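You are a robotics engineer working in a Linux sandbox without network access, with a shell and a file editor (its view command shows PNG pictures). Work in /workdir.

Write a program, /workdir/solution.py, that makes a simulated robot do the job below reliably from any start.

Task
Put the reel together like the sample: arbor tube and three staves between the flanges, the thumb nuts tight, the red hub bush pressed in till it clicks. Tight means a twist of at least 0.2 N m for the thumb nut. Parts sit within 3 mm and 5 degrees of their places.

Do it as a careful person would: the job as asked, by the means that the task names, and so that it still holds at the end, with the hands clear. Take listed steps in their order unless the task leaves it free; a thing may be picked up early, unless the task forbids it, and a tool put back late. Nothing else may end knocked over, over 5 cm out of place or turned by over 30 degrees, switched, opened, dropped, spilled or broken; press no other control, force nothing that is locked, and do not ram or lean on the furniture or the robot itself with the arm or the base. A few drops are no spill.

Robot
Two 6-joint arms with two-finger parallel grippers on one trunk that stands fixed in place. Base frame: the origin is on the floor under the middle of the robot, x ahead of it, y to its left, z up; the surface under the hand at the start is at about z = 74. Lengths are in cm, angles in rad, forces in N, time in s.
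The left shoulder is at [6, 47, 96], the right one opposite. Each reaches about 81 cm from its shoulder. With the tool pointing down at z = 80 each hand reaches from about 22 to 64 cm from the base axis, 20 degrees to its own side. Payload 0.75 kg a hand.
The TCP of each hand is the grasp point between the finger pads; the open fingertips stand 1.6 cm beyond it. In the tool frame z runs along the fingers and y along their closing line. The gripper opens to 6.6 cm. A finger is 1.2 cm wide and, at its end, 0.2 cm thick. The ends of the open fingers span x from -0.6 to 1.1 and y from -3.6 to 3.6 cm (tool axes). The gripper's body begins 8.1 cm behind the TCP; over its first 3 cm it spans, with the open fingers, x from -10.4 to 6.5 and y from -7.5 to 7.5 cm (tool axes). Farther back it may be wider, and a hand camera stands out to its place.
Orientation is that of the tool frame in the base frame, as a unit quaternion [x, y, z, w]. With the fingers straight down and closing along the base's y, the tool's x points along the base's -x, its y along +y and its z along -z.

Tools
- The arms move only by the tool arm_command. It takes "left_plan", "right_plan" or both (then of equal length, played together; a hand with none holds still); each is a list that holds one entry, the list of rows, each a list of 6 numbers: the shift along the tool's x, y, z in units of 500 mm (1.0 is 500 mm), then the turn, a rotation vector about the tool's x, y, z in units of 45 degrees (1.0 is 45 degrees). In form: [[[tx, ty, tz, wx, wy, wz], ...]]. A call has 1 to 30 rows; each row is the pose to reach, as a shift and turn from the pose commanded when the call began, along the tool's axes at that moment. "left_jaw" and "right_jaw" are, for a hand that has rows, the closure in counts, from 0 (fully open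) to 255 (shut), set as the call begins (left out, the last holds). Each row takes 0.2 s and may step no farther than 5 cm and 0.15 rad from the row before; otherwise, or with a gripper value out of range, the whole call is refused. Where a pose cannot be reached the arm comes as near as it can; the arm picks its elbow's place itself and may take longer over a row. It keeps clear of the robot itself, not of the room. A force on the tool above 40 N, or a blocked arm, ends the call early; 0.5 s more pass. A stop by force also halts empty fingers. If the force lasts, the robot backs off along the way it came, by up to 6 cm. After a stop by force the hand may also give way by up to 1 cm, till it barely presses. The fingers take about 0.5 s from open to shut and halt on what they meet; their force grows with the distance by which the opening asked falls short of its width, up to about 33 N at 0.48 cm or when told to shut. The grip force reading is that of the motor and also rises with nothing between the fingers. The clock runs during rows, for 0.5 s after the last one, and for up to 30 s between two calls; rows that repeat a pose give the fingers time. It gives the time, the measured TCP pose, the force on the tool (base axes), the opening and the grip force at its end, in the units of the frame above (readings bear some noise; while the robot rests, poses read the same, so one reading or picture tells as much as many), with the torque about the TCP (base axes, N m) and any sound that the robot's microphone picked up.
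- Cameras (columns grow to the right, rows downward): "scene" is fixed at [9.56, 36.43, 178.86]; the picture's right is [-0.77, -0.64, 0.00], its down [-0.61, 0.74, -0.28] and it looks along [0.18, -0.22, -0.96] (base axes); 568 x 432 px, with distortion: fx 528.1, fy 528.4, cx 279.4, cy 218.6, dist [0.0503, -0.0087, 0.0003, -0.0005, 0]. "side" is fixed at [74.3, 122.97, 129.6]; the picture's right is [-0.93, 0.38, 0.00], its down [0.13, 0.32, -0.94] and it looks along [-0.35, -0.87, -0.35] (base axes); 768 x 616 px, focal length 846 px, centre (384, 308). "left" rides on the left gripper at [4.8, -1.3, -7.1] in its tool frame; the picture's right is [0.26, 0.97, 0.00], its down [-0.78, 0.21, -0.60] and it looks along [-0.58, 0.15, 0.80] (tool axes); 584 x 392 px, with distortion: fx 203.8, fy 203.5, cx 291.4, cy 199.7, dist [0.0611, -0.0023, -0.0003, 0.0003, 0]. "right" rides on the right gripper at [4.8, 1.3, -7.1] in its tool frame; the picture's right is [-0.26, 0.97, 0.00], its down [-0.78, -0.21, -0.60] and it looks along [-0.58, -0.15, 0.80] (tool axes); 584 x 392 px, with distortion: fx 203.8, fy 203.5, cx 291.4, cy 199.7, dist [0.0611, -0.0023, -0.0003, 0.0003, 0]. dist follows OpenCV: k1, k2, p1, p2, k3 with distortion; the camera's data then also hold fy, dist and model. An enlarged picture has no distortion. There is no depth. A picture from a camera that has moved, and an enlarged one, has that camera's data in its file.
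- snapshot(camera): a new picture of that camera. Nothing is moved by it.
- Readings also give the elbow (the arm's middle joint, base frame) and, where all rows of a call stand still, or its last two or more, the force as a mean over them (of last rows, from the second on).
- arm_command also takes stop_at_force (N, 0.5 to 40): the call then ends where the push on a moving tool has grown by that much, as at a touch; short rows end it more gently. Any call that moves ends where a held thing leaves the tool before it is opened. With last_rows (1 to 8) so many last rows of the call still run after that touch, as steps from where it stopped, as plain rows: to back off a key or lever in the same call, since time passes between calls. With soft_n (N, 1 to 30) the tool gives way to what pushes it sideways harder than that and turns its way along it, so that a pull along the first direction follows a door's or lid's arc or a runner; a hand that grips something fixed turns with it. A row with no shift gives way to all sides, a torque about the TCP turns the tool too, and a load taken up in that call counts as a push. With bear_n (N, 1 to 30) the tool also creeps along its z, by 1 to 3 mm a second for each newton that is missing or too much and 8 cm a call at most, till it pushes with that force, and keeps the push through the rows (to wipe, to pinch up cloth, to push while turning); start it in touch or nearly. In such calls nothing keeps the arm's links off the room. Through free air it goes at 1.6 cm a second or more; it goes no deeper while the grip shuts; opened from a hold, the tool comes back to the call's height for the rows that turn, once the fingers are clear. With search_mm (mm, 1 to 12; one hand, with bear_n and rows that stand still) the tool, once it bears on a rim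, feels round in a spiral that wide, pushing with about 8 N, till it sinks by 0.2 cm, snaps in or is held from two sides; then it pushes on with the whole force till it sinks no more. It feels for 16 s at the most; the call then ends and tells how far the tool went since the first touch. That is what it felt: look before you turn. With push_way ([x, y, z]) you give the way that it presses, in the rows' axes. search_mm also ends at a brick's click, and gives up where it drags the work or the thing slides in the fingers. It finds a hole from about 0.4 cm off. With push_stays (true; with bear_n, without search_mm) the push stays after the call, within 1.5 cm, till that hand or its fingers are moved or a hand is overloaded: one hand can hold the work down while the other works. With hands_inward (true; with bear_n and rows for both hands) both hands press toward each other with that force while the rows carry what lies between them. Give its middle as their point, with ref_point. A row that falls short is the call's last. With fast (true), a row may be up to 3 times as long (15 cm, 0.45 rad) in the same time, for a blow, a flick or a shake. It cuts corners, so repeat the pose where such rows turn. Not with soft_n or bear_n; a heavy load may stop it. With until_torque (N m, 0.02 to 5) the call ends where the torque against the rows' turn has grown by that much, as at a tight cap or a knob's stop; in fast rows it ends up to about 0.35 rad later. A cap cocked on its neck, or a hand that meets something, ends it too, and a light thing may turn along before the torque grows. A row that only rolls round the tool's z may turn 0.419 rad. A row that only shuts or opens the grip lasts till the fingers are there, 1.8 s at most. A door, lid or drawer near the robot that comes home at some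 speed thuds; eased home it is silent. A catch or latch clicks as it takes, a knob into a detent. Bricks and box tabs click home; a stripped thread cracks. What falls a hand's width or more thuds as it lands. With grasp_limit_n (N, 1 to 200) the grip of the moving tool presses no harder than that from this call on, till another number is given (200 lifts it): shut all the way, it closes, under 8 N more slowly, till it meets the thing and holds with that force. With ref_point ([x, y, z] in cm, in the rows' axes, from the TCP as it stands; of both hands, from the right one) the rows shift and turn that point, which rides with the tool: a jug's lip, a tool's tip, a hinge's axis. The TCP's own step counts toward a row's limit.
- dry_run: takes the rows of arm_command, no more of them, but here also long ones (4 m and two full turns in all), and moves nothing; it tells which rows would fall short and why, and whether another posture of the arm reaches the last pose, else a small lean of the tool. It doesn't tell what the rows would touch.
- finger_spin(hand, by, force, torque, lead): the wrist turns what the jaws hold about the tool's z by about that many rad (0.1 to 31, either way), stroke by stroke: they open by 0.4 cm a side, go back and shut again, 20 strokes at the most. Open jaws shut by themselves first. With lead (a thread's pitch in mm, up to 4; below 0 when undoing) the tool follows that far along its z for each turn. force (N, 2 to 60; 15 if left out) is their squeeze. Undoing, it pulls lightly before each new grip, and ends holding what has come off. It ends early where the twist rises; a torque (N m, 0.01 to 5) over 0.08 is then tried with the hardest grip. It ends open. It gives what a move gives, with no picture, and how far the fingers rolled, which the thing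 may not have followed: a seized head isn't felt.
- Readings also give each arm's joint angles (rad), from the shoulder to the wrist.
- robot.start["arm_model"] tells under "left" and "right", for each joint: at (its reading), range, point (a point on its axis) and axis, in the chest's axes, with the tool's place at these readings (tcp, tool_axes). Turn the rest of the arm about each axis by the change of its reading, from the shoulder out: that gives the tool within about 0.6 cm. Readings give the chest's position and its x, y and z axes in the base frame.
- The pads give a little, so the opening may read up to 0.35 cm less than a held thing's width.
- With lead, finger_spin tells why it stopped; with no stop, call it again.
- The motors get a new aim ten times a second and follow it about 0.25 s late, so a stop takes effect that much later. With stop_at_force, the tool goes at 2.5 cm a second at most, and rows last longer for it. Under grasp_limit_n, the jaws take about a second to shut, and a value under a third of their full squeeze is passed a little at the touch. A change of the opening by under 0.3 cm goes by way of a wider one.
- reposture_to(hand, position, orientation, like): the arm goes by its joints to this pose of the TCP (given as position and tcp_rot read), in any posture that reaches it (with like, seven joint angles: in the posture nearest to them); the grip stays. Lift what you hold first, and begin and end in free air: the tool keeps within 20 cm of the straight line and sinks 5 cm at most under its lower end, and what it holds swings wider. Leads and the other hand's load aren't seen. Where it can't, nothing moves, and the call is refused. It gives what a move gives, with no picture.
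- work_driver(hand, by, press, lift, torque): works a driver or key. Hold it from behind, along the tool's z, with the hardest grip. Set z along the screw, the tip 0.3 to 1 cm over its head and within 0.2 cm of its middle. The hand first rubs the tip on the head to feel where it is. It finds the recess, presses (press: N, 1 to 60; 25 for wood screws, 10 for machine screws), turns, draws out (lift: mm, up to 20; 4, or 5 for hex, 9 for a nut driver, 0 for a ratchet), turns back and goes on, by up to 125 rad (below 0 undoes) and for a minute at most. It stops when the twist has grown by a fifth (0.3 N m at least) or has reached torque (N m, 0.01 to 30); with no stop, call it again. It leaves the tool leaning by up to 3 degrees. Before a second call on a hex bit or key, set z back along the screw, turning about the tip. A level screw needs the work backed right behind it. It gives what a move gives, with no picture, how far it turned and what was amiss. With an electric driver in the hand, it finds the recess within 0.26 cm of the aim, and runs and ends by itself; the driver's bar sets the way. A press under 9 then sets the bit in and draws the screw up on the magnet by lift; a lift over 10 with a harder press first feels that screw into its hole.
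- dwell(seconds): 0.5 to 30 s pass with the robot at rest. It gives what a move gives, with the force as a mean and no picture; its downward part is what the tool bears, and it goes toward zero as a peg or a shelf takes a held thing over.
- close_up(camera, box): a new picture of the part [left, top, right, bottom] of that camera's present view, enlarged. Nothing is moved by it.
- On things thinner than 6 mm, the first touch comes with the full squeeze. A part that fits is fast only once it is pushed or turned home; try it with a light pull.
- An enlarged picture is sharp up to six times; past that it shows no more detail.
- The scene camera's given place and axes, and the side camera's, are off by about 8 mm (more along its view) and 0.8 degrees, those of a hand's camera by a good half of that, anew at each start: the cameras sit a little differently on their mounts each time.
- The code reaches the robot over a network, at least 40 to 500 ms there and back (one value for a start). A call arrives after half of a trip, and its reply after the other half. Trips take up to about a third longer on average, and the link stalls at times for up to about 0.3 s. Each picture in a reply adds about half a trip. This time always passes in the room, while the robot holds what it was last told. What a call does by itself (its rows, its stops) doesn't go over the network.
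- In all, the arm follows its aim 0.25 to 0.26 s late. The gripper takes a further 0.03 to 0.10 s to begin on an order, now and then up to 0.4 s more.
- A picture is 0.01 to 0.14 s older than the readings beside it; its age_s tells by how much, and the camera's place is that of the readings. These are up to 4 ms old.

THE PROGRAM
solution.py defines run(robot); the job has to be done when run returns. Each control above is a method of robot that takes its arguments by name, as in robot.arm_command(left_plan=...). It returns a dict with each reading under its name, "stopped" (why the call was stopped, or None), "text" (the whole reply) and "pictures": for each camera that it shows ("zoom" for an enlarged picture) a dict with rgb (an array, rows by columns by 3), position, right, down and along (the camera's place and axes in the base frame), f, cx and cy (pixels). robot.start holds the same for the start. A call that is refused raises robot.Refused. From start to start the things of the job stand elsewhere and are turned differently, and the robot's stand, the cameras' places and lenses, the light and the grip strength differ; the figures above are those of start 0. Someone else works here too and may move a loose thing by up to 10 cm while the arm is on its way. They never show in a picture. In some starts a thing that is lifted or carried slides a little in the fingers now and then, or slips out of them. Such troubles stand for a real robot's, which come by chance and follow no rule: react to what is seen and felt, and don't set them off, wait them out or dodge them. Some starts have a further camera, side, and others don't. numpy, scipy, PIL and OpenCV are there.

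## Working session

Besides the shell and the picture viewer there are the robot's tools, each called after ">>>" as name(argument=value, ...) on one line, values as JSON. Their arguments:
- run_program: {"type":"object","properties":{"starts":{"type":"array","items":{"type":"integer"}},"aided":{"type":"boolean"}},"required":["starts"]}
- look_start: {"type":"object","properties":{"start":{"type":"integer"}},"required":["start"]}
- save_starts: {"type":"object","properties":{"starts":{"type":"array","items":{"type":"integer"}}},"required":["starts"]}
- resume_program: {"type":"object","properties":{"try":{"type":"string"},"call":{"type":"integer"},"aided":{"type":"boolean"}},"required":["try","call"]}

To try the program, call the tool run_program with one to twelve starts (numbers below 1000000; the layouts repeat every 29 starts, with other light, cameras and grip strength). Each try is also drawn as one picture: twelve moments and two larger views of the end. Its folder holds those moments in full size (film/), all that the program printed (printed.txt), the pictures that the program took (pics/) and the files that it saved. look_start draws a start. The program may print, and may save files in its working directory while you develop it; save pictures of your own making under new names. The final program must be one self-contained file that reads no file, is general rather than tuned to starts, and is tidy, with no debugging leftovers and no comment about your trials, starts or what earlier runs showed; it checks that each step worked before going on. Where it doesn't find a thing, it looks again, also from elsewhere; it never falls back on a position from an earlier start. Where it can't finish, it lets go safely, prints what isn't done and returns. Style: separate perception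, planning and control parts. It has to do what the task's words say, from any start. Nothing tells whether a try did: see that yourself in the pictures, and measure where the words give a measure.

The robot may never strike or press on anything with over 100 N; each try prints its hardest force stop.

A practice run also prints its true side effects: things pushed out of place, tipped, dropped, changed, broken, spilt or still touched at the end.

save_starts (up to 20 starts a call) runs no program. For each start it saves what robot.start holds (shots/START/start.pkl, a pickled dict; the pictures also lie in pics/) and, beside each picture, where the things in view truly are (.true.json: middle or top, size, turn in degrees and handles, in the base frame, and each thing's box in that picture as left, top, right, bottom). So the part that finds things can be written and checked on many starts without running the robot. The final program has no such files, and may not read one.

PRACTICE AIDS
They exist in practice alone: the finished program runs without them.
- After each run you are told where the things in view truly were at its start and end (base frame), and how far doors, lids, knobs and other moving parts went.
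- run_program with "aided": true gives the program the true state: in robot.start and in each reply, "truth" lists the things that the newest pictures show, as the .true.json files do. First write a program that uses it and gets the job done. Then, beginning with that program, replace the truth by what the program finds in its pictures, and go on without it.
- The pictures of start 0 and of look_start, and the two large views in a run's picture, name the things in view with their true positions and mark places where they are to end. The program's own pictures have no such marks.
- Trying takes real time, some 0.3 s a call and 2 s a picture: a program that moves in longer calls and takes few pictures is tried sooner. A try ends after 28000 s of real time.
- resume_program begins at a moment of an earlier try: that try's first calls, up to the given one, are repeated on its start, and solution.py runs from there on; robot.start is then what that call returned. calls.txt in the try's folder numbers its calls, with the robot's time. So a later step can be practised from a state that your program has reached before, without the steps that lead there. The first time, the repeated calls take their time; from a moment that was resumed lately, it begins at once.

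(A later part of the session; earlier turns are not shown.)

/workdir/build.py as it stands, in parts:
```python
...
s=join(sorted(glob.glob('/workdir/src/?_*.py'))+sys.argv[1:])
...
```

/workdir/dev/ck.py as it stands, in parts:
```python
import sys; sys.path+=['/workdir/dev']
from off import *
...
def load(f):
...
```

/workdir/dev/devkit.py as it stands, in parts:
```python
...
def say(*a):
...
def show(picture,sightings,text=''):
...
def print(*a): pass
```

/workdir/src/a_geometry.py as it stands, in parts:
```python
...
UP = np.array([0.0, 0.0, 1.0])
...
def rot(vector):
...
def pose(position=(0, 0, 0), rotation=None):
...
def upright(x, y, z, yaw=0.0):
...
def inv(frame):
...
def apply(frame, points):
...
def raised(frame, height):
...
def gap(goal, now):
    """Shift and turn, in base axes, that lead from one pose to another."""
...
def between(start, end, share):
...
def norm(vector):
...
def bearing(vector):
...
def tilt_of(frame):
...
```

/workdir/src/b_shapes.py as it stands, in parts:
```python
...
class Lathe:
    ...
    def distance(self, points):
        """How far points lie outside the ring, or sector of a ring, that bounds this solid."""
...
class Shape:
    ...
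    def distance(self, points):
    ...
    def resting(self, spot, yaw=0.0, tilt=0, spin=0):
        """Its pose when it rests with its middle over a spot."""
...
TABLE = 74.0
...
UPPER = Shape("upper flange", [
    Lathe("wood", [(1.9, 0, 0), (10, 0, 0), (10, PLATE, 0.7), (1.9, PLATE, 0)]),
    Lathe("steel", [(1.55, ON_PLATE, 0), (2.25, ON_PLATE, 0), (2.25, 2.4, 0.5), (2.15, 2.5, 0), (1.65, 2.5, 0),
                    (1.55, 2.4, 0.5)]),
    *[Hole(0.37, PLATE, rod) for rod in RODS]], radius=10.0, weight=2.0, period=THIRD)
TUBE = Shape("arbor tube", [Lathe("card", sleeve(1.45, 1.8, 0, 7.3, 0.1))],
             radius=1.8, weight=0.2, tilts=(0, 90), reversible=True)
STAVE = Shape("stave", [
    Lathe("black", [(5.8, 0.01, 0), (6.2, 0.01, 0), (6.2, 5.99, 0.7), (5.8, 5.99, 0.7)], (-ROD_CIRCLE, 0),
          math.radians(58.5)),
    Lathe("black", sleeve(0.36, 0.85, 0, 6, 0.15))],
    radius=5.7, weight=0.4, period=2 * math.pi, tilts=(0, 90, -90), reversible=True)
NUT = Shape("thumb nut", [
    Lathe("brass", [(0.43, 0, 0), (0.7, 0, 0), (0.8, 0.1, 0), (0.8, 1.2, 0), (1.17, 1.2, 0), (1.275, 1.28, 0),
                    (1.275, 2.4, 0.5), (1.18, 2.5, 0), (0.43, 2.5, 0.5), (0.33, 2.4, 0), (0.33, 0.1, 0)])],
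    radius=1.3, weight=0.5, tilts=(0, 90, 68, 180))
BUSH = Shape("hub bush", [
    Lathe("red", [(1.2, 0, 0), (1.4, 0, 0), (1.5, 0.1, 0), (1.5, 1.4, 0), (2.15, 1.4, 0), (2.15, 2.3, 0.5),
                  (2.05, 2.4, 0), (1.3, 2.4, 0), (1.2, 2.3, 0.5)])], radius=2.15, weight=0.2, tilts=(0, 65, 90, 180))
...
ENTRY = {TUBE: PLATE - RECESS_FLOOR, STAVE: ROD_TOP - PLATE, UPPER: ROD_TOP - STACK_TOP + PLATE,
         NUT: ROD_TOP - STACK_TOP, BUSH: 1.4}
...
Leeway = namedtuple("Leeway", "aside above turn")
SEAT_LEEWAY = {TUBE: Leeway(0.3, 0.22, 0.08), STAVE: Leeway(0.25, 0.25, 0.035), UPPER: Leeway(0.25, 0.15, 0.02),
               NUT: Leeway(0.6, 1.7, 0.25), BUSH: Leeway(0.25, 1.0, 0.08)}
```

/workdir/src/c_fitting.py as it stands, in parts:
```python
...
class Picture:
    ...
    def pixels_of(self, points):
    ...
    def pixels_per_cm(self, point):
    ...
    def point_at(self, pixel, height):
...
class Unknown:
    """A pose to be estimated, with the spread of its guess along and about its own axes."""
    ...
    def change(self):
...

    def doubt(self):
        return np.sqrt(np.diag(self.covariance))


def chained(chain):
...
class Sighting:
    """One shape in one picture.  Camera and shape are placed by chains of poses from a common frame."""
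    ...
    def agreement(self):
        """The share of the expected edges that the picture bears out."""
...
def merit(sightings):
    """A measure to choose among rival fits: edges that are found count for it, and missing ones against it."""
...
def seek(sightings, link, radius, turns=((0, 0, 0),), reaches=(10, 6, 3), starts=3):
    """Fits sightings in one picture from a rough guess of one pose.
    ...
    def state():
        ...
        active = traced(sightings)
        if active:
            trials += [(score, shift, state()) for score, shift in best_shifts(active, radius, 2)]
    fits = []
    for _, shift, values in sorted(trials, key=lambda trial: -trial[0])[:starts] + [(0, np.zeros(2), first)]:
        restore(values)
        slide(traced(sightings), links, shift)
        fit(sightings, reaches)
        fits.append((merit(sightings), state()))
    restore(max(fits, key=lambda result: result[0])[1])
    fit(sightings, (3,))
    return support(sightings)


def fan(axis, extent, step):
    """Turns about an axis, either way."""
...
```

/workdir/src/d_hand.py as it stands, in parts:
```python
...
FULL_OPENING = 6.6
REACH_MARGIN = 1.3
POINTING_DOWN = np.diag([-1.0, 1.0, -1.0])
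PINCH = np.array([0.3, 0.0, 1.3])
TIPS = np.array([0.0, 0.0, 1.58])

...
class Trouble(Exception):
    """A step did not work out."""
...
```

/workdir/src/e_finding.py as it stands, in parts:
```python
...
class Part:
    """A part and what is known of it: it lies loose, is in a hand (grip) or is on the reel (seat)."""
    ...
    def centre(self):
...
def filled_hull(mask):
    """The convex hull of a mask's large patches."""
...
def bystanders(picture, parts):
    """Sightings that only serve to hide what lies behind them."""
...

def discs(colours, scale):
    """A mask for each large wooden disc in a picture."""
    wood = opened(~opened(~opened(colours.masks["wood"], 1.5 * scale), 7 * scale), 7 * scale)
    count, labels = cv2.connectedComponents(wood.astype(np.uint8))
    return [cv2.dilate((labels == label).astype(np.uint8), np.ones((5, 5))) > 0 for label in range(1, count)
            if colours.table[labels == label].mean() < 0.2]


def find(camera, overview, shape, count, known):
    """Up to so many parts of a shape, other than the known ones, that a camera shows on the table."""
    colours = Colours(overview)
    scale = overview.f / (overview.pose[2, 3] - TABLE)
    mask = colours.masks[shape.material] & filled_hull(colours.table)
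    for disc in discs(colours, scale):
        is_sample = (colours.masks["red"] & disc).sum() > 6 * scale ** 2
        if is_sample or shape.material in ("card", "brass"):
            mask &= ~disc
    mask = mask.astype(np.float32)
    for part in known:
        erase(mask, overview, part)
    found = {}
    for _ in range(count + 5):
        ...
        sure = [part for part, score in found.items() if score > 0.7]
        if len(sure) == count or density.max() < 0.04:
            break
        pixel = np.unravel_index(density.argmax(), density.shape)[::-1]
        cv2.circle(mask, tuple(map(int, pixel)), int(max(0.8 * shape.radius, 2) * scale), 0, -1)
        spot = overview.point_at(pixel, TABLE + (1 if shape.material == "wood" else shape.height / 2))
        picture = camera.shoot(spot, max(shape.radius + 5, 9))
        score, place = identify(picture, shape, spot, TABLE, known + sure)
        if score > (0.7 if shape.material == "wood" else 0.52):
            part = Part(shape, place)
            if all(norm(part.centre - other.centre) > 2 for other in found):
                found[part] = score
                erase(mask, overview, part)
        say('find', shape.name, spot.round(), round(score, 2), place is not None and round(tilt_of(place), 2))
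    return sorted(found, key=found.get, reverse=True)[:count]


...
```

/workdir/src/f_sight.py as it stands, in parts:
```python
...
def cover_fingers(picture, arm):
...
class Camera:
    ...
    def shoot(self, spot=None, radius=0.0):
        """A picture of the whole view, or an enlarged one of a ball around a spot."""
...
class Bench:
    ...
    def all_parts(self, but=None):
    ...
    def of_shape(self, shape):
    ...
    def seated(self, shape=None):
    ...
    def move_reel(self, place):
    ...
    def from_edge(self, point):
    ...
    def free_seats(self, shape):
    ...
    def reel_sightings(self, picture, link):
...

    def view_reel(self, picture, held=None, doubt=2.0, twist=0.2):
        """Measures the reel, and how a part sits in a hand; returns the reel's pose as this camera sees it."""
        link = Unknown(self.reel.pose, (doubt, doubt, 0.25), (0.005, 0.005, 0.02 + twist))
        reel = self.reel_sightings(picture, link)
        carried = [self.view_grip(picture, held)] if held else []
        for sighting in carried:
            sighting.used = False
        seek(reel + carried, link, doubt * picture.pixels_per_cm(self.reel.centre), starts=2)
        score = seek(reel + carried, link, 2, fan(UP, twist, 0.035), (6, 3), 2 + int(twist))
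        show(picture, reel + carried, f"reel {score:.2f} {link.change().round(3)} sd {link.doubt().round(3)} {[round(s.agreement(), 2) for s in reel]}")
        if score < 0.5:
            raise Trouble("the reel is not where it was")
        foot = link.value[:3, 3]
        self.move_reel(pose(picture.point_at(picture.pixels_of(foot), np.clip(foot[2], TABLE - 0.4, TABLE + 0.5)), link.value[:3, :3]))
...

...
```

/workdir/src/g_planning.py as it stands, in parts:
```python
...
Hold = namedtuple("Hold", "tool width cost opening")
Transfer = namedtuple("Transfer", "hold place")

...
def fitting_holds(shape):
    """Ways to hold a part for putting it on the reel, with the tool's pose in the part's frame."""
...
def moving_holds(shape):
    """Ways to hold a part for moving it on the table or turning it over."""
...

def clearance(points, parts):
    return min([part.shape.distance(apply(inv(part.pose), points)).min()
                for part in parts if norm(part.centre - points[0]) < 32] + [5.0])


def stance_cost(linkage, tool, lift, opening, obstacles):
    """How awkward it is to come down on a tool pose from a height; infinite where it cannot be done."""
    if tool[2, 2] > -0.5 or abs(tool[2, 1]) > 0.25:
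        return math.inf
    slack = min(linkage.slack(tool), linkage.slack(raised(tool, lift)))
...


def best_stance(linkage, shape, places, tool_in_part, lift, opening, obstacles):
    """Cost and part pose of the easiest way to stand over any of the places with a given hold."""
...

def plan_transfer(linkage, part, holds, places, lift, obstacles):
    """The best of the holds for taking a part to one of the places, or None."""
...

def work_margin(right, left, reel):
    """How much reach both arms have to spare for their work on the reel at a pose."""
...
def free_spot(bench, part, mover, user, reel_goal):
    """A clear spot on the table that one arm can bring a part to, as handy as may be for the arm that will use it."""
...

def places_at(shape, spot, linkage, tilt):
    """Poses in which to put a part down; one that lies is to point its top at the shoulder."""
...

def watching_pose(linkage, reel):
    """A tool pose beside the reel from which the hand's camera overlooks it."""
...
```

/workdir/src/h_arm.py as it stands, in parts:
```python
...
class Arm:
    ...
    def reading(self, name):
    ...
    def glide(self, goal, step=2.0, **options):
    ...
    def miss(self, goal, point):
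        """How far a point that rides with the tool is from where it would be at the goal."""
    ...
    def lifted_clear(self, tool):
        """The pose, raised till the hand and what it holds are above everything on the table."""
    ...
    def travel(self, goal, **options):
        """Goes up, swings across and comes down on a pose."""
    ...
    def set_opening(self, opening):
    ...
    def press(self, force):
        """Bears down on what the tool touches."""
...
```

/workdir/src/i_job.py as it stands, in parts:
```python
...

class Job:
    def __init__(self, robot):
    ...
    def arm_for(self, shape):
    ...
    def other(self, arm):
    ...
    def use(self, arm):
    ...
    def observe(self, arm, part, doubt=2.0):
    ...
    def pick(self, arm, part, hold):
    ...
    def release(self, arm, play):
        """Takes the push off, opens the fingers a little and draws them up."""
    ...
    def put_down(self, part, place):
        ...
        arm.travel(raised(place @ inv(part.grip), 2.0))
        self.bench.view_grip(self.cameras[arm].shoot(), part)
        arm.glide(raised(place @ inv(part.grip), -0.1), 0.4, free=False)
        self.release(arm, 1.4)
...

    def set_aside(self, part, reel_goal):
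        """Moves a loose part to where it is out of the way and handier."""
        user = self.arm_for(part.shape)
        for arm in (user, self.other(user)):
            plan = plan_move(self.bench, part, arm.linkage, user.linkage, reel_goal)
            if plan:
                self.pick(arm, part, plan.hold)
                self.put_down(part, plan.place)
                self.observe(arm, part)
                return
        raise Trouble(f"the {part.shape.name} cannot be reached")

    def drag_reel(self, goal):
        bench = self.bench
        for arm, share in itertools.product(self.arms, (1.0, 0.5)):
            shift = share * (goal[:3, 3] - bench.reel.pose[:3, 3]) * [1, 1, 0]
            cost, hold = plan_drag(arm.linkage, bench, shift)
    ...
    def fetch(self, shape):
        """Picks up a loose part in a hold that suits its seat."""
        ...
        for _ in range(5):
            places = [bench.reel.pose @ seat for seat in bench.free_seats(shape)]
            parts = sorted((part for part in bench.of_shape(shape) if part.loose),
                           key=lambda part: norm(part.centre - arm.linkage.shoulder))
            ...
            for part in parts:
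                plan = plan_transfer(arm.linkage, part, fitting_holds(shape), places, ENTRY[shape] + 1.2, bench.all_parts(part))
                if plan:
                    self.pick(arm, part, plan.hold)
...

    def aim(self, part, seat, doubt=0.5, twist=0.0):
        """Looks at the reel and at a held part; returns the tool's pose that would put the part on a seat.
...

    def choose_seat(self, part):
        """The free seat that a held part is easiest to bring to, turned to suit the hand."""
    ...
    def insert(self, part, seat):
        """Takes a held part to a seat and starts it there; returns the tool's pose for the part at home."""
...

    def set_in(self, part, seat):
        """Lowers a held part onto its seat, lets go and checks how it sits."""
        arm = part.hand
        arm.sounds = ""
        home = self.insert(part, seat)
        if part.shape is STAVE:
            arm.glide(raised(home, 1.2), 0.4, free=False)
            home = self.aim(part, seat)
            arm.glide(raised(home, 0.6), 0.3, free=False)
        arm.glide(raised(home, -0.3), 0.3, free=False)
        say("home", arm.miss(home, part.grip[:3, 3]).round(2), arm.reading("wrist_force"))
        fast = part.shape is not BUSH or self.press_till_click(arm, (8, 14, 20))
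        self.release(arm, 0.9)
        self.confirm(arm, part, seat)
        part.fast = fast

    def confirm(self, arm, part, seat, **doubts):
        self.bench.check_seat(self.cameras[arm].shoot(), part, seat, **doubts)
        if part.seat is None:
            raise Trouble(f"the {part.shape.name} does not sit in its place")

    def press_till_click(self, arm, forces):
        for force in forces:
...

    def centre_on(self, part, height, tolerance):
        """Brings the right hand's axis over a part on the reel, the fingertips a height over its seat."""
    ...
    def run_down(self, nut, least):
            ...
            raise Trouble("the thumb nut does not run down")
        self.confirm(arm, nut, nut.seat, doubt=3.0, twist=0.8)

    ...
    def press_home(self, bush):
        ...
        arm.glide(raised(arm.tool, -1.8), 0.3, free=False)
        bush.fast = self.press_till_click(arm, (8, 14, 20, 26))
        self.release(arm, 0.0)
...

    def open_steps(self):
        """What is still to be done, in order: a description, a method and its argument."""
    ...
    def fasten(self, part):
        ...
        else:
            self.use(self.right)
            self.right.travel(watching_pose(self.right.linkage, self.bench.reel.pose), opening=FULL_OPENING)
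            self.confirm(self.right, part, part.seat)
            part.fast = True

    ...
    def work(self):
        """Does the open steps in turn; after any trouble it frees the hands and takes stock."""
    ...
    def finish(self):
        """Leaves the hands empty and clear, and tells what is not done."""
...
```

```bash
cd /workdir; cat > /tmp/e.py <<'E'
import sys; sys.path.insert(0,'/workdir'); from sub import *
J='src/i_job.py'; F='src/f_sight.py'; G='src/g_planning.py'; C='src/c_fitting.py'; E='src/e_finding.py'
# prior in merit
sub(C,'''        fits.append((merit(sightings), state()))
''','''        fits.append((merit(sightings) - link.surprise(), state()))
''')
sub(C,'''    def doubt(self):
''','''    def surprise(self):
        return float(self.change() @ self.stiffness @ self.change())

    def doubt(self):
''')
# reach mask, lying handicap
sub(E,'''    mask = colours.masks[shape.material] & filled_hull(colours.table)
''','''    mask = colours.masks[shape.material] & filled_hull(colours.table) & within_reach(overview)
''')
sub(E,'''def discs(colours''','''def within_reach(picture):
    """A mask of the pixels that show the table's level where an arm may get to."""
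    rays = picture.rays(np.dstack(np.meshgrid(*map(np.arange, picture.size)))) @ picture.pose[:3, :3].T
    spots = picture.pose[:2, 3] + rays[..., :2] * (TABLE - picture.pose[2, 3]) / np.minimum(rays[..., 2:], -0.01)
    return np.linalg.norm(np.abs(spots) - SHOULDER, axis=2) < FARTHEST


def discs(colours''')
sub('src/d_hand.py','''REACH_MARGIN = 1.3
''','''REACH_MARGIN = 1.3
SHOULDER = (6.0, 47.0)
FARTHEST = 88.0
''')
sub(E,'''        if score > (0.7 if shape.material == "wood" else 0.52):
            part = Part(shape, place)
            if all(norm(part.centre - other.centre) > 2 for other in found):
                found[part] = score
''','''        if score > (0.7 if shape.material == "wood" else 0.52):
            part = Part(shape, place)
            if all(norm(part.centre - other.centre) > 2 for other in found):
                found[part] = score - 0.1 * (not part.standing)
''')
# swept clearance
cut(G,'def clearance','def stance_cost','''def clearance(points, parts):
    """How near points come to any of the parts as they are lowered into place."""
    near = [part for part in parts if norm(part.centre - points[0]) < part.shape.radius + 22]
    points = np.concatenate([points + height * UP for height in np.arange(0, 9, 1.4)])
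    points = points[points[:, 2] < TABLE + 13]
    return min([part.shape.distance(apply(inv(part.pose), points)).min(initial=5.0) for part in near] + [5.0])


''')
sub(G,'''"Transfer", "hold place")''','''"Transfer", "hold place cost")''')
cut(G,'def plan_transfer','def work_margin','''def plan_transfer(linkage, part, holds, places, lift, obstacles, obstacles_there):
    """The best of the holds for taking a part to one of the places; its cost is infinite if none will do."""
    best = Transfer(None, None, math.inf)
    picks = [(*best_stance(linkage, part.shape, [part.pose], hold.tool, 4.0, hold.opening, obstacles), hold) for hold in holds]
    for cost, like, hold in sorted(picks, key=lambda pick: pick[0]):
        if hold.cost + cost < best.cost:
            placing, place = best_stance(linkage, part.shape, places, hold.tool, lift, hold.width + 1.4, obstacles_there)
            if hold.cost + cost + placing < best.cost:
                same = inv(part.pose) @ like
                best = Transfer(hold._replace(tool=same @ hold.tool), place @ inv(same), hold.cost + cost + placing)
    return best


def plan_fitting(linkage, bench, part, reel, obstacles):
    """The best way to take a loose part to one of its free seats on the reel at a pose."""
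    places = [reel @ seat for seat in bench.free_seats(part.shape)]
    loose = [other for other in obstacles if other.loose and other is not bench.reel]
    return plan_transfer(linkage, part, fitting_holds(part.shape), places, ENTRY[part.shape] + 1.7, obstacles, loose)


''')
cut(G,'def places_at','def watching_pose','''def places_at(shape, spot, tilt, linkage, bench, reel):
    """Poses in which to put a part down so that the arm can go on with it: to fit it, or to turn it further up."""
    away = bearing(spot - linkage.shoulder)
    if tilt:
        return [shape.resting(spot, away + math.pi + turn, tilt) for turn in (-1.2, -0.8, 0.8, 1.2)]
    if shape is not STAVE:
        return [shape.resting(spot)]
    places = [shape.resting(spot, away + k * math.pi / 6) for k in range(12)]
    costs = [plan_fitting(linkage, bench, Part(shape, place), reel, []).cost for place in places]
    return [place for place, cost in zip(places, costs) if cost <= min(costs) + 0.6]


def plan_move(bench, part, mover, user, reel):
    """One move that leaves a part handier than it is."""
    shape, spot, obstacles = part.shape, free_spot(bench, part, mover, user, reel), bench.all_parts(part)
    for tilt in shape.tilts:
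        places = places_at(shape, spot, tilt, user, bench, reel)
        plan = plan_transfer(mover, part, moving_holds(shape), places, 3.5, obstacles, obstacles)
        if plan.hold:
            break
    return plan


''')
sub(J,'''            if plan:
                self.pick(arm, part, plan.hold)
                self.put_down''','''            if plan.hold:
                self.pick(arm, part, plan.hold)
                self.put_down''')
sub(J,'''            places = [bench.reel.pose @ seat for seat in bench.free_seats(shape)]
            parts = sorted''','''            parts = sorted''')
sub(J,'''                plan = plan_transfer(arm.linkage, part, fitting_holds(shape), places, ENTRY[shape] + 1.2, bench.all_parts(part))
                if plan:''','''                plan = plan_fitting(arm.linkage, bench, part, bench.reel.pose, bench.all_parts(part))
                if plan.hold:''')
# seat checks
cut(F,'    def view_reel',None,'''    def view_reel(self, picture, doubt=2.0, twist=0.1, in_front=()):
        """Measures the reel, with some parts in front of it; returns its pose as this camera sees it."""
        link = Unknown(self.reel.pose, (doubt, doubt, 0.35), (0.005, 0.005, 0.02 + twist))
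        sightings = self.reel_sightings(picture, link) + bystanders(picture, in_front)
        seek(sightings, link, doubt * picture.pixels_per_cm(self.reel.centre), starts=2)
        score = seek(sightings, link, 2, fan(UP, twist, 0.035), (6, 3), 2 + int(twist))
        show(picture, sightings, f"reel {score:.2f} {link.change().round(3)} sd {link.doubt().round(3)} {[round(s.agreement(), 2) for s in sightings if s.used]}")
        if score < 0.5:
            raise Trouble("the reel is not where it was")
        foot = link.value[:3, 3]
        level = np.clip(foot[2], TABLE - 0.4, TABLE + 0.5)
        self.move_reel(pose(picture.point_at(picture.pixels_of(foot), level), link.value[:3, :3]))
        return link.value

    def fit_on_reel(self, picture, shape, reel_pose, place):
        """A sighting of a shape, fitted from a place on the reel; the second of its poses is that of its middle."""
        reel, middle, leeway = Unknown(reel_pose, 0.3, 0.01), pose(shape.middle), SEAT_LEEWAY[shape]
        others = self.reel_sightings(picture, reel)
        link = Unknown(place @ middle, (leeway.aside / 3, leeway.aside / 3, 0.3), (0.02, 0.02, 0.1 if shape.period else 0))
        own = Sighting(picture, others[0].camera, shape, [reel, link, Unknown(inv(middle))])
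        fit(others + [own], (10, 6, 4, 3))
        return own

    def check_seat(self, picture, part, seat, **doubts):
        """Books a part as seated, as loose where it sits askew, or as missing where it is not there."""
        leeway = SEAT_LEEWAY[part.shape]
        part.seat, part.pose = None, self.reel.pose @ seat
        reel = self.view_reel(picture, in_front=[part], **doubts)
        guesses = [seat @ upright(0, 0, height, yaw) for height in np.arange(0, leeway.above, 0.65)
                   for yaw in (np.linspace(-0.3, 0.3, 7) if part.shape is STAVE else [0])]
        own = max((self.fit_on_reel(picture, part.shape, reel, guess) for guess in guesses), key=lambda s: merit([s]))
        middle = own.place[1]
        off = np.maximum(np.abs(gap(middle.value, seat @ pose(part.shape.middle))) - middle.doubt(), 0)
        show(picture, [own], f"seat {part.shape.name} {own.agreement():.2f} {gap(middle.value, seat @ pose(part.shape.middle)).round(3)} sd {middle.doubt().round(3)}")
        part.pose = chained(own.place)
        if own.agreement() < 0.55:
            self.parts.remove(part)
        elif norm(off[:2]) < leeway.aside and off[2] < leeway.above and norm(off[3:]) < leeway.turn:
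            part.seat = seat


def view_grip(picture, part, slip):
    """Corrects how a part sits in a hand, where it may have slid by about so much."""
    tool = part.hand.tool
    cover_fingers(picture, part.hand)
    link = Unknown(tool @ pose(PINCH), (slip, 0.1, slip), (0.02, slip / 2, 0.05 if part.shape.period else 0))
    sighting = Sighting(picture, [Unknown(picture.pose)], part.shape, [link, Unknown(pose(-PINCH) @ part.grip)])
    score = seek([sighting], link, 70 * slip, fan((0, 1, 0), slip, 0.04))
    show(picture, [sighting], f"grip {score:.2f} {link.change().round(3)} sd {link.doubt().round(3)}")
    if score > 0.4:
        part.grip = inv(tool) @ chained(sighting.place)
    part.pose = tool @ part.grip
''')
cut('src/b_shapes.py','SEAT_LEEWAY =',None,'''SEAT_LEEWAY = {TUBE: Leeway(0.3, 0.25, 0.08), STAVE: Leeway(0.2, 0.22, 0.042), UPPER: Leeway(0.25, 0.2, 0.025),
               NUT: Leeway(0.6, 1.7, 0.25), BUSH: Leeway(0.3, 1.0, 0.1)}
''')
sub(J,'''        self.bench.view_grip(self.cameras[arm].shoot(), part)
''','''        view_grip(self.cameras[arm].shoot(), part, 0.3)
''')
cut(J,'    def aim(self','    def choose_seat','''    def aim(self, part, seat, doubt=0.5, twist=0.0, slip=0.3):
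        """Looks at the reel and at a held part; returns the tool's pose that would put the part on a seat.

        The upper flange hides the rods from the hand that holds it, so the other hand watches it.
        """
        if part.shape is UPPER:
            view_grip(self.watch_reel(), part, slip)
            return self.watched_reel @ seat @ inv(part.grip)
        picture = self.cameras[part.hand].shoot()
        view_grip(picture, part, slip)
        return self.bench.view_reel(picture, doubt, twist, [part]) @ seat @ inv(part.grip)

    def watch_reel(self):
        """A picture of the whole reel, taken by the right hand from beside it."""
        arm, reel = self.right, self.bench.reel
        stance = watching_pose(arm.linkage, reel.pose)
        if norm(gap(stance, arm.tool)) > 3:
            arm.travel(stance, opening=FULL_OPENING)
        return self.cameras[arm].shoot(reel.centre + 5 * UP, 13)

''')
cut(J,'    def set_in(self','    def centre_on','''    def set_in(self, part, seat):
        """Lowers a held part onto its seat, lets go and checks how it sits."""
        arm = part.hand
        arm.sounds = ""
        home = self.insert(part, seat)
        if part.shape is STAVE:
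            arm.glide(raised(home, 1.2), 0.4, free=False)
            home = self.aim(part, seat, slip=0.08)
            arm.glide(raised(home, 0.6), 0.3, free=False)
        arm.glide(raised(home, -0.3), 0.3, free=False)
        say("home", arm.miss(home, part.grip[:3, 3]).round(2), arm.reading("wrist_force"))
        self.release(arm, 0.9)
        self.inspect(part, seat)
        part.fast = part.shape is not BUSH or latched(arm.sounds)

    def inspect(self, part, seat, **doubts):
        self.use(self.right)
        self.bench.check_seat(self.watch_reel(), part, seat, **doubts)
        if part.seat is None:
            raise Trouble(f"the {part.shape.name} does not sit in its place")

''')
sub(J,'self.confirm(arm, nut, nut.seat, doubt=3.0, twist=0.8)','self.inspect(nut, nut.seat, doubt=4.0, twist=0.9)')
cut(J,'''        bush.fast = self.press_till_click''','    def open_steps','''        for force in (8, 14, 20, 26):
            arm.press(force)
            say("press", force, apply(arm.tool, TIPS).round(2), arm.reading("wrist_force"), arm.opening)
            if latched(arm.sounds):
                break
        self.release(arm, 0.0)
        self.inspect(bush, bush.seat)
        bush.fast = latched(arm.sounds)

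    def fit(self, shape):
        part = self.fetch(shape)
        if shape is UPPER:
            self.watched_reel = self.bench.view_reel(self.watch_reel(), twist=0.5)
        put_on = self.start_nut if shape is NUT else self.set_in
        put_on(part, self.choose_seat(part))

''')
sub(J,'''            self.use(self.right)
            self.right.travel(watching_pose(self.right.linkage, self.bench.reel.pose), opening=FULL_OPENING)
            self.confirm(self.right, part, part.seat)
''','''            self.inspect(part, part.seat)
''')
sub(J,'''class Job:''','''def latched(sounds):
    """Tells whether a catch was heard to take, and not heard to let go again."""
    return max(sounds.rfind("snap"), sounds.rfind("click")) > sounds.rfind("pop")


class Job:''')
E
python /tmp/e.py; python build.py dev/devkit.py dev/m3.py; cat > dev/flip.py <<'E'
import sys,time; sys.path+=['/workdir/dev','/workdir/src','/workdir']
from ck import *
from multiprocessing import Pool
def trial(a):
    name,tilt,seed=a; shape=getattr(i_job,name); rng=np.random.default_rng(seed)
    d=rng.choice(['030_start7','030_start10','030_start11','030_start15','030_start22'])
    for f in sorted(glob.glob('/workdir/runs/%s/ck_*.pkl'%d),key=lambda f:int(f.split('_')[-1][:-4]))[1:]:
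        job=load(f)
        if job.open_steps()[0][2] is shape or shape is TUBE: break
    b=job.bench; part=[p for p in b.of_shape(shape) if p.loose or shape is TUBE][0]; part.seat=None
    user=job.arm_for(shape); other=job.other(user); t=time.time()
    while True:
        c=b.reel.centre+(part.centre-b.reel.centre)*rng.uniform(0,1)+rng.normal(0,10,3); c[2]=TABLE
        part0=Part(shape,shape.resting(c,rng.uniform(0,6.28),tilt))
        if b.from_edge(c)>3 and min(o.shape.distance(apply(inv(o.pose),apply(part0.pose,shape.hull))).min() for o in b.all_parts(part))>0.5: break
    part.pose=part0.pose; seq=[]
    info='d%.0f gap%.1f'%(norm((c-user.linkage.shoulder)[:2]),min(o.shape.distance(apply(inv(o.pose),apply(part0.pose,shape.hull))).min() for o in b.all_parts(part)))
    for n in range(5):
        if plan_fitting(user.linkage,b,part,b.reel.pose,b.all_parts(part)).hold: return 'ok%d'%n
        for arm in (user,other):
            plan=plan_move(b,part,arm.linkage,user.linkage,b.reel.pose)
            if plan.hold: break
        else: return 'STUCK(%s %s)'%(seq,info)
        part.pose=plan.place; seq.append(round(math.degrees(tilt_of(part.pose))))
    return 'LOOP(%s %s)'%(seq,info)
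if __name__=='__main__':
  with Pool(2) as P:
    for a in sys.argv[2:]:
        name,tilt=a.split(':'); t=time.time()
        print(a,*P.map(trial,[(name,int(tilt),s) for s in range(int(sys.argv[1]))]),round(time.time()-t),flush=True)
E
OMP_NUM_THREADS=1 timeout 550 python dev/flip.py 10 NUT:68 NUT:180 TUBE:90 STAVE:90 STAVE:-90 BUSH:65 BUSH:180
```

```text
NUT:68 ok1 ok1 ok1 STUCK([] d44 gap0.7) STUCK([] d65 gap16.4) ok1 ok1 ok1 ok1 ok1 4
NUT:180 LOOP([180, 180, 180, 180, 180] d41 gap4.3) ok2 LOOP([180, 180, 180, 180, 180] d28 gap9.2) LOOP([180, 180, 180, 180, 180] d44 gap1.1) LOOP([180, 180, 180, 180, 180] d65 gap16.8) LOOP([180, 180, 180, 180, 180] d48 gap9.2) LOOP([180, 180, 180, 180, 180] d52 gap7.7) LOOP([180, 180, 180, 180, 180] d25 gap12.7) LOOP([180, 180, 180, 180, 180] d36 gap3.2) ok2 73
TUBE:90 ok1 ok1 ok1 STUCK([] d65 gap2.2) ok2 ok1 ok1 ok1 ok1 ok1 3
STAVE:90 ok2 ok1 STUCK([] d64 gap5.6) ok1 STUCK([] d70 gap2.9) ok1 ok1 ok2 STUCK([] d66 gap0.7) ok1 2
STAVE:-90 LOOP([90, 90, 90, 90, 90] d56 gap3.3) STUCK([] d39 gap0.8) LOOP([90, 90, 90, 90, 90] d64 gap5.6) LOOP([90, 90, 90, 90, 90] d57 gap9.0) STUCK([] d70 gap2.9) LOOP([90, 90, 90, 90, 90] d59 gap3.5) LOOP([90, 90, 90, 90, 90] d41 gap2.1) LOOP([90, 90, 90, 90, 90] d47 gap1.7) STUCK([] d66 gap0.7) LOOP([90, 90, 90, 90, 90] d44 gap2.3) 9
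BUSH:65 ok0 ok1 ok1 ok1 ok1 ok1 ok1 ok1 ok0 ok0 3
BUSH:180 ok2 ok2 ok3 ok2 LOOP([180, 180, 180, 180, 180] d52 gap14.1) ok2 ok2 ok3 ok2 ok2 26
```

```bash
cd /workdir; cat > /tmp/e.py <<'E'
import sys; sys.path.insert(0,'/workdir'); from sub import *
J='src/i_job.py'; F='src/f_sight.py'; G='src/g_planning.py'; C='src/c_fitting.py'; E='src/e_finding.py'
sub(G,'''        return [shape.resting(spot, away + math.pi + turn, tilt) for turn in (-1.2, -0.8, 0.8, 1.2)]
''','''        toppling = [(90, -80), (90, 80)] if shape is STAVE else [(108, 0)]
        return [shape.resting(spot, away + turn, *stance) for turn in (-2.3, -1.9, -1.4, -1.0, 1.0, 1.4, 1.9, 2.3)
                for stance in [(tilt, 0)] + toppling * (tilt == 90)]
''')
sub(G,'''to fit it, or to turn it further up."""''','''to fit it, or to turn it further up.

    Among them are poses from which it topples onto its side.
    """''')
cut(J,'    def set_aside','    def drag_reel','''    def set_aside(self, part, reel_goal):
        """Moves a loose part to where it is out of the way and handier; if it is hemmed in, a neighbour of it."""
        near = [other for other in self.bench.parts if other.loose and norm(other.centre - part.centre) < 14]
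        for other in sorted(near, key=lambda other: norm(other.centre - part.centre)):
            user = self.arm_for(other.shape)
            for arm in (user, self.other(user)):
                plan = plan_move(self.bench, other, arm.linkage, user.linkage, reel_goal)
                if plan.hold:
                    say("move", other.shape.name, round(tilt_of(other.pose), 2), round(tilt_of(plan.place), 2), plan.place[:3, 3].round(), plan.hold.width)
                    self.pick(arm, other, plan.hold)
                    self.put_down(other, plan.place)
                    self.observe(arm, other)
                    return
        raise Trouble(f"the {part.shape.name} cannot be reached")

''')
E
python /tmp/e.py; OMP_NUM_THREADS=1 timeout 550 python dev/flip.py 12 NUT:180 NUT:90 STAVE:-90 STAVE:90 BUSH:180 BUSH:90
```

```text
NUT:180 LOOP([108, 108, 108, 108, 108] d41 gap4.3) LOOP([108, 108, 108, 108, 108] d32 gap9.9) LOOP([108, 108, 108, 108, 108] d28 gap9.2) LOOP([108, 108, 108, 108, 108] d44 gap1.1) LOOP([108, 108, 108, 108, 108] d65 gap16.8) LOOP([108, 108, 108, 108, 108] d48 gap9.2) LOOP([108, 108, 108, 108, 108] d52 gap7.7) LOOP([108, 108, 108, 108, 108] d25 gap12.7) LOOP([108, 108, 108, 108, 108] d36 gap3.2) LOOP([108, 108, 108, 108, 108] d35 gap7.3) LOOP([108, 108, 108, 108, 108] d58 gap15.7) LOOP([108, 108, 108, 108, 108] d53 gap8.9) 25
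NUT:90 ok1 ok1 ok1 STUCK([] d44 gap0.7) STUCK([] d65 gap16.5) ok1 LOOP([90, 90, 90, 90, 90] d52 gap7.6) ok1 ok1 ok1 STUCK([] d58 gap15.5) LOOP([90, 90, 90, 90, 90] d53 gap8.8) 4
STAVE:-90 ok4 STUCK([] d39 gap0.8) ok3 ok3 STUCK([] d70 gap2.9) ok2 ok2 ok3 STUCK([] d66 gap0.7) ok2 STUCK([] d65 gap3.2) LOOP([90, 90, 90, 90, 90] d48 gap0.9) 7
STAVE:90 ok2 ok1 STUCK([] d64 gap5.6) ok1 STUCK([] d70 gap2.9) ok1 ok1 ok2 STUCK([] d66 gap0.7) ok1 STUCK([] d65 gap3.2) ok1 3
BUSH:180 ok2 ok2 ok2 ok2 ok2 ok2 ok2 ok2 ok2 ok2 ok2 ok2 24
BUSH:90 ok1 ok1 ok1 STUCK([] d54 gap2.9) ok1 ok1 STUCK([] d54 gap4.2) ok2 ok1 ok2 ok1 ok1 5
```

```bash
cd /workdir; cat > /tmp/e.py <<'E'
import sys; sys.path.insert(0,'/workdir'); from sub import *
J='src/i_job.py'; F='src/f_sight.py'; G='src/g_planning.py'; C='src/c_fitting.py'; E='src/e_finding.py'
cut(G,'def places_at','def watching_pose','''def cheapest(options, cost_of, spread):
    costs = [cost_of(option) for option in options]
    return [option for option, cost in zip(options, costs) if cost <= min(costs) + spread]


def stages(bench, shape, spot, linkage, reel):
    """Yields lists of poses in which to put a part down at a spot, the handiest first.

    It may stand ready to be fitted, lie ready to be stood up, or be about to topple onto its side.
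    """
    yaws = bearing(spot - linkage.shoulder) + np.arange(12) * math.pi / 6
    standing = [shape.resting(spot, yaw) for yaw in (yaws if shape is STAVE else [0])]
    yield cheapest(standing, lambda place: plan_fitting(linkage, bench, Part(shape, place), reel, []).cost, 0.6)
    yield standing
    if 90 in shape.tilts:
        yaws = cheapest(yaws, lambda yaw: plan_transfer(linkage, Part(shape, shape.resting(spot, yaw, 90)),
                                                        moving_holds(shape), standing, 3.5, [], []).cost, 2.0)
        yield [shape.resting(spot, yaw, 90) for yaw in yaws]
        toppling = [(90, -80), (90, 80)] if shape is STAVE else [(108, 0)]
        yield [shape.resting(spot, yaw, *stance) for yaw in np.arange(12) * math.pi / 6 for stance in toppling]
        yield [shape.resting(spot, yaw, tilt) for yaw in yaws for tilt in shape.tilts]


def plan_move(bench, part, mover, user, reel):
    """One move that leaves a part handier than it is."""
    shape, spot, obstacles = part.shape, free_spot(bench, part, mover, user, reel), bench.all_parts(part)
    for places in stages(bench, shape, spot, user, reel):
        plan = plan_transfer(mover, part, moving_holds(shape), places, 3.5, obstacles, obstacles)
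        if plan.hold:
            break
    return plan


''')
sub('dev/flip.py',"seq.append(round(math.degrees(tilt_of(part.pose))))","seq.append(round(math.degrees(tilt_of(part.pose))))\n        if seq[-1]==108 or (shape is STAVE and 0.1<-part.pose[2,0]<0.3): part.pose=shape.resting(part.centre*[1,1,0]+UP*TABLE,bearing(part.pose[:3,2]),90)")
E
python /tmp/e.py; OMP_NUM_THREADS=1 timeout 550 python dev/flip.py 12 NUT:180 NUT:90 NUT:68 STAVE:-90 STAVE:90 BUSH:180 TUBE:90 STAVE:0 UPPER:0
```

```text
NUT:180 ok3 ok2 ok3 ok3 ok3 ok3 ok4 ok3 ok3 ok2 ok3 ok3 31
NUT:90 ok1 ok1 ok1 STUCK([] d44 gap0.7) STUCK([] d65 gap16.5) ok1 ok3 ok1 ok1 ok1 STUCK([] d58 gap15.5) ok2 7
NUT:68 ok1 ok1 ok1 STUCK([] d44 gap0.7) STUCK([] d65 gap16.4) ok1 ok1 ok1 ok1 ok1 ok1 ok1 5
STAVE:-90 LOOP([90, 90, 90, 90, 90] d56 gap3.3) STUCK([] d39 gap0.8) ok3 ok3 STUCK([] d70 gap2.9) LOOP([90, 90, 90, 90, 90] d59 gap3.5) ok2 ok3 STUCK([] d66 gap0.7) ok2 STUCK([] d65 gap3.2) LOOP([90, 90, 90, 90, 90] d48 gap0.9) 24
STAVE:90 ok2 ok1 STUCK([] d64 gap5.6) ok1 STUCK([] d70 gap2.9) ok1 ok1 ok2 STUCK([] d66 gap0.7) ok1 STUCK([] d65 gap3.2) ok1 6
BUSH:180 ok2 ok2 ok2 ok2 ok3 ok2 ok3 ok2 ok2 ok2 ok2 ok2 31
TUBE:90 ok1 ok1 ok1 STUCK([] d65 gap2.2) ok2 ok1 ok1 ok1 ok1 ok1 ok1 ok1 32
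STAVE:0 ok0 ok1 ok0 ok0 STUCK([] d70 gap6.0) ok0 ok0 ok0 ok0 ok0 ok0 ok0 3
UPPER:0 ok0 ok0 ok0 ok0 ok0 ok0 ok0 ok0 ok0 ok0 ok0 ok1 2
```

```bash
cd /workdir; cat > dev/m4.py <<'E'
def print(*a): pass
def main(robot,job):
    job=job or Job(robot); job.done=getattr(job,'done',set()); plain=Job.insert
    def insert(self,part,seat):
        key=(part.shape.name,len(self.bench.seated(part.shape))); rng=np.random.default_rng(int(abs(part.centre[0])*1e4))
        if key not in self.done:
            self.done.add(key)
            if rng.random()<{TUBE:.6,STAVE:.4,UPPER:.3,NUT:.4,BUSH:.8}[part.shape]:
                arm=part.hand; goal=raised(self.bench.reel.pose@seat@inv(part.grip),ENTRY[part.shape]+2.2)
                T=between(arm.tool,goal,rng.uniform(0,0.85))@pose(rotation=rot((0,rng.uniform(-.45,.45)*(part.shape is not UPPER),0)))
                try: arm.travel(arm.lifted_clear(T))
                except Trouble as t: say('no lean',t)
                say('DROP',key); arm.set_opening(arm.opening+0.8); arm.set_opening(0)
        return plain(self,part,seat)
    Job.insert=insert
    try: job.work()
    except Exception: say(traceback.format_exc())
    job.finish()
E
python build.py dev/devkit.py dev/m4.py
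```

```text
(no output)
```

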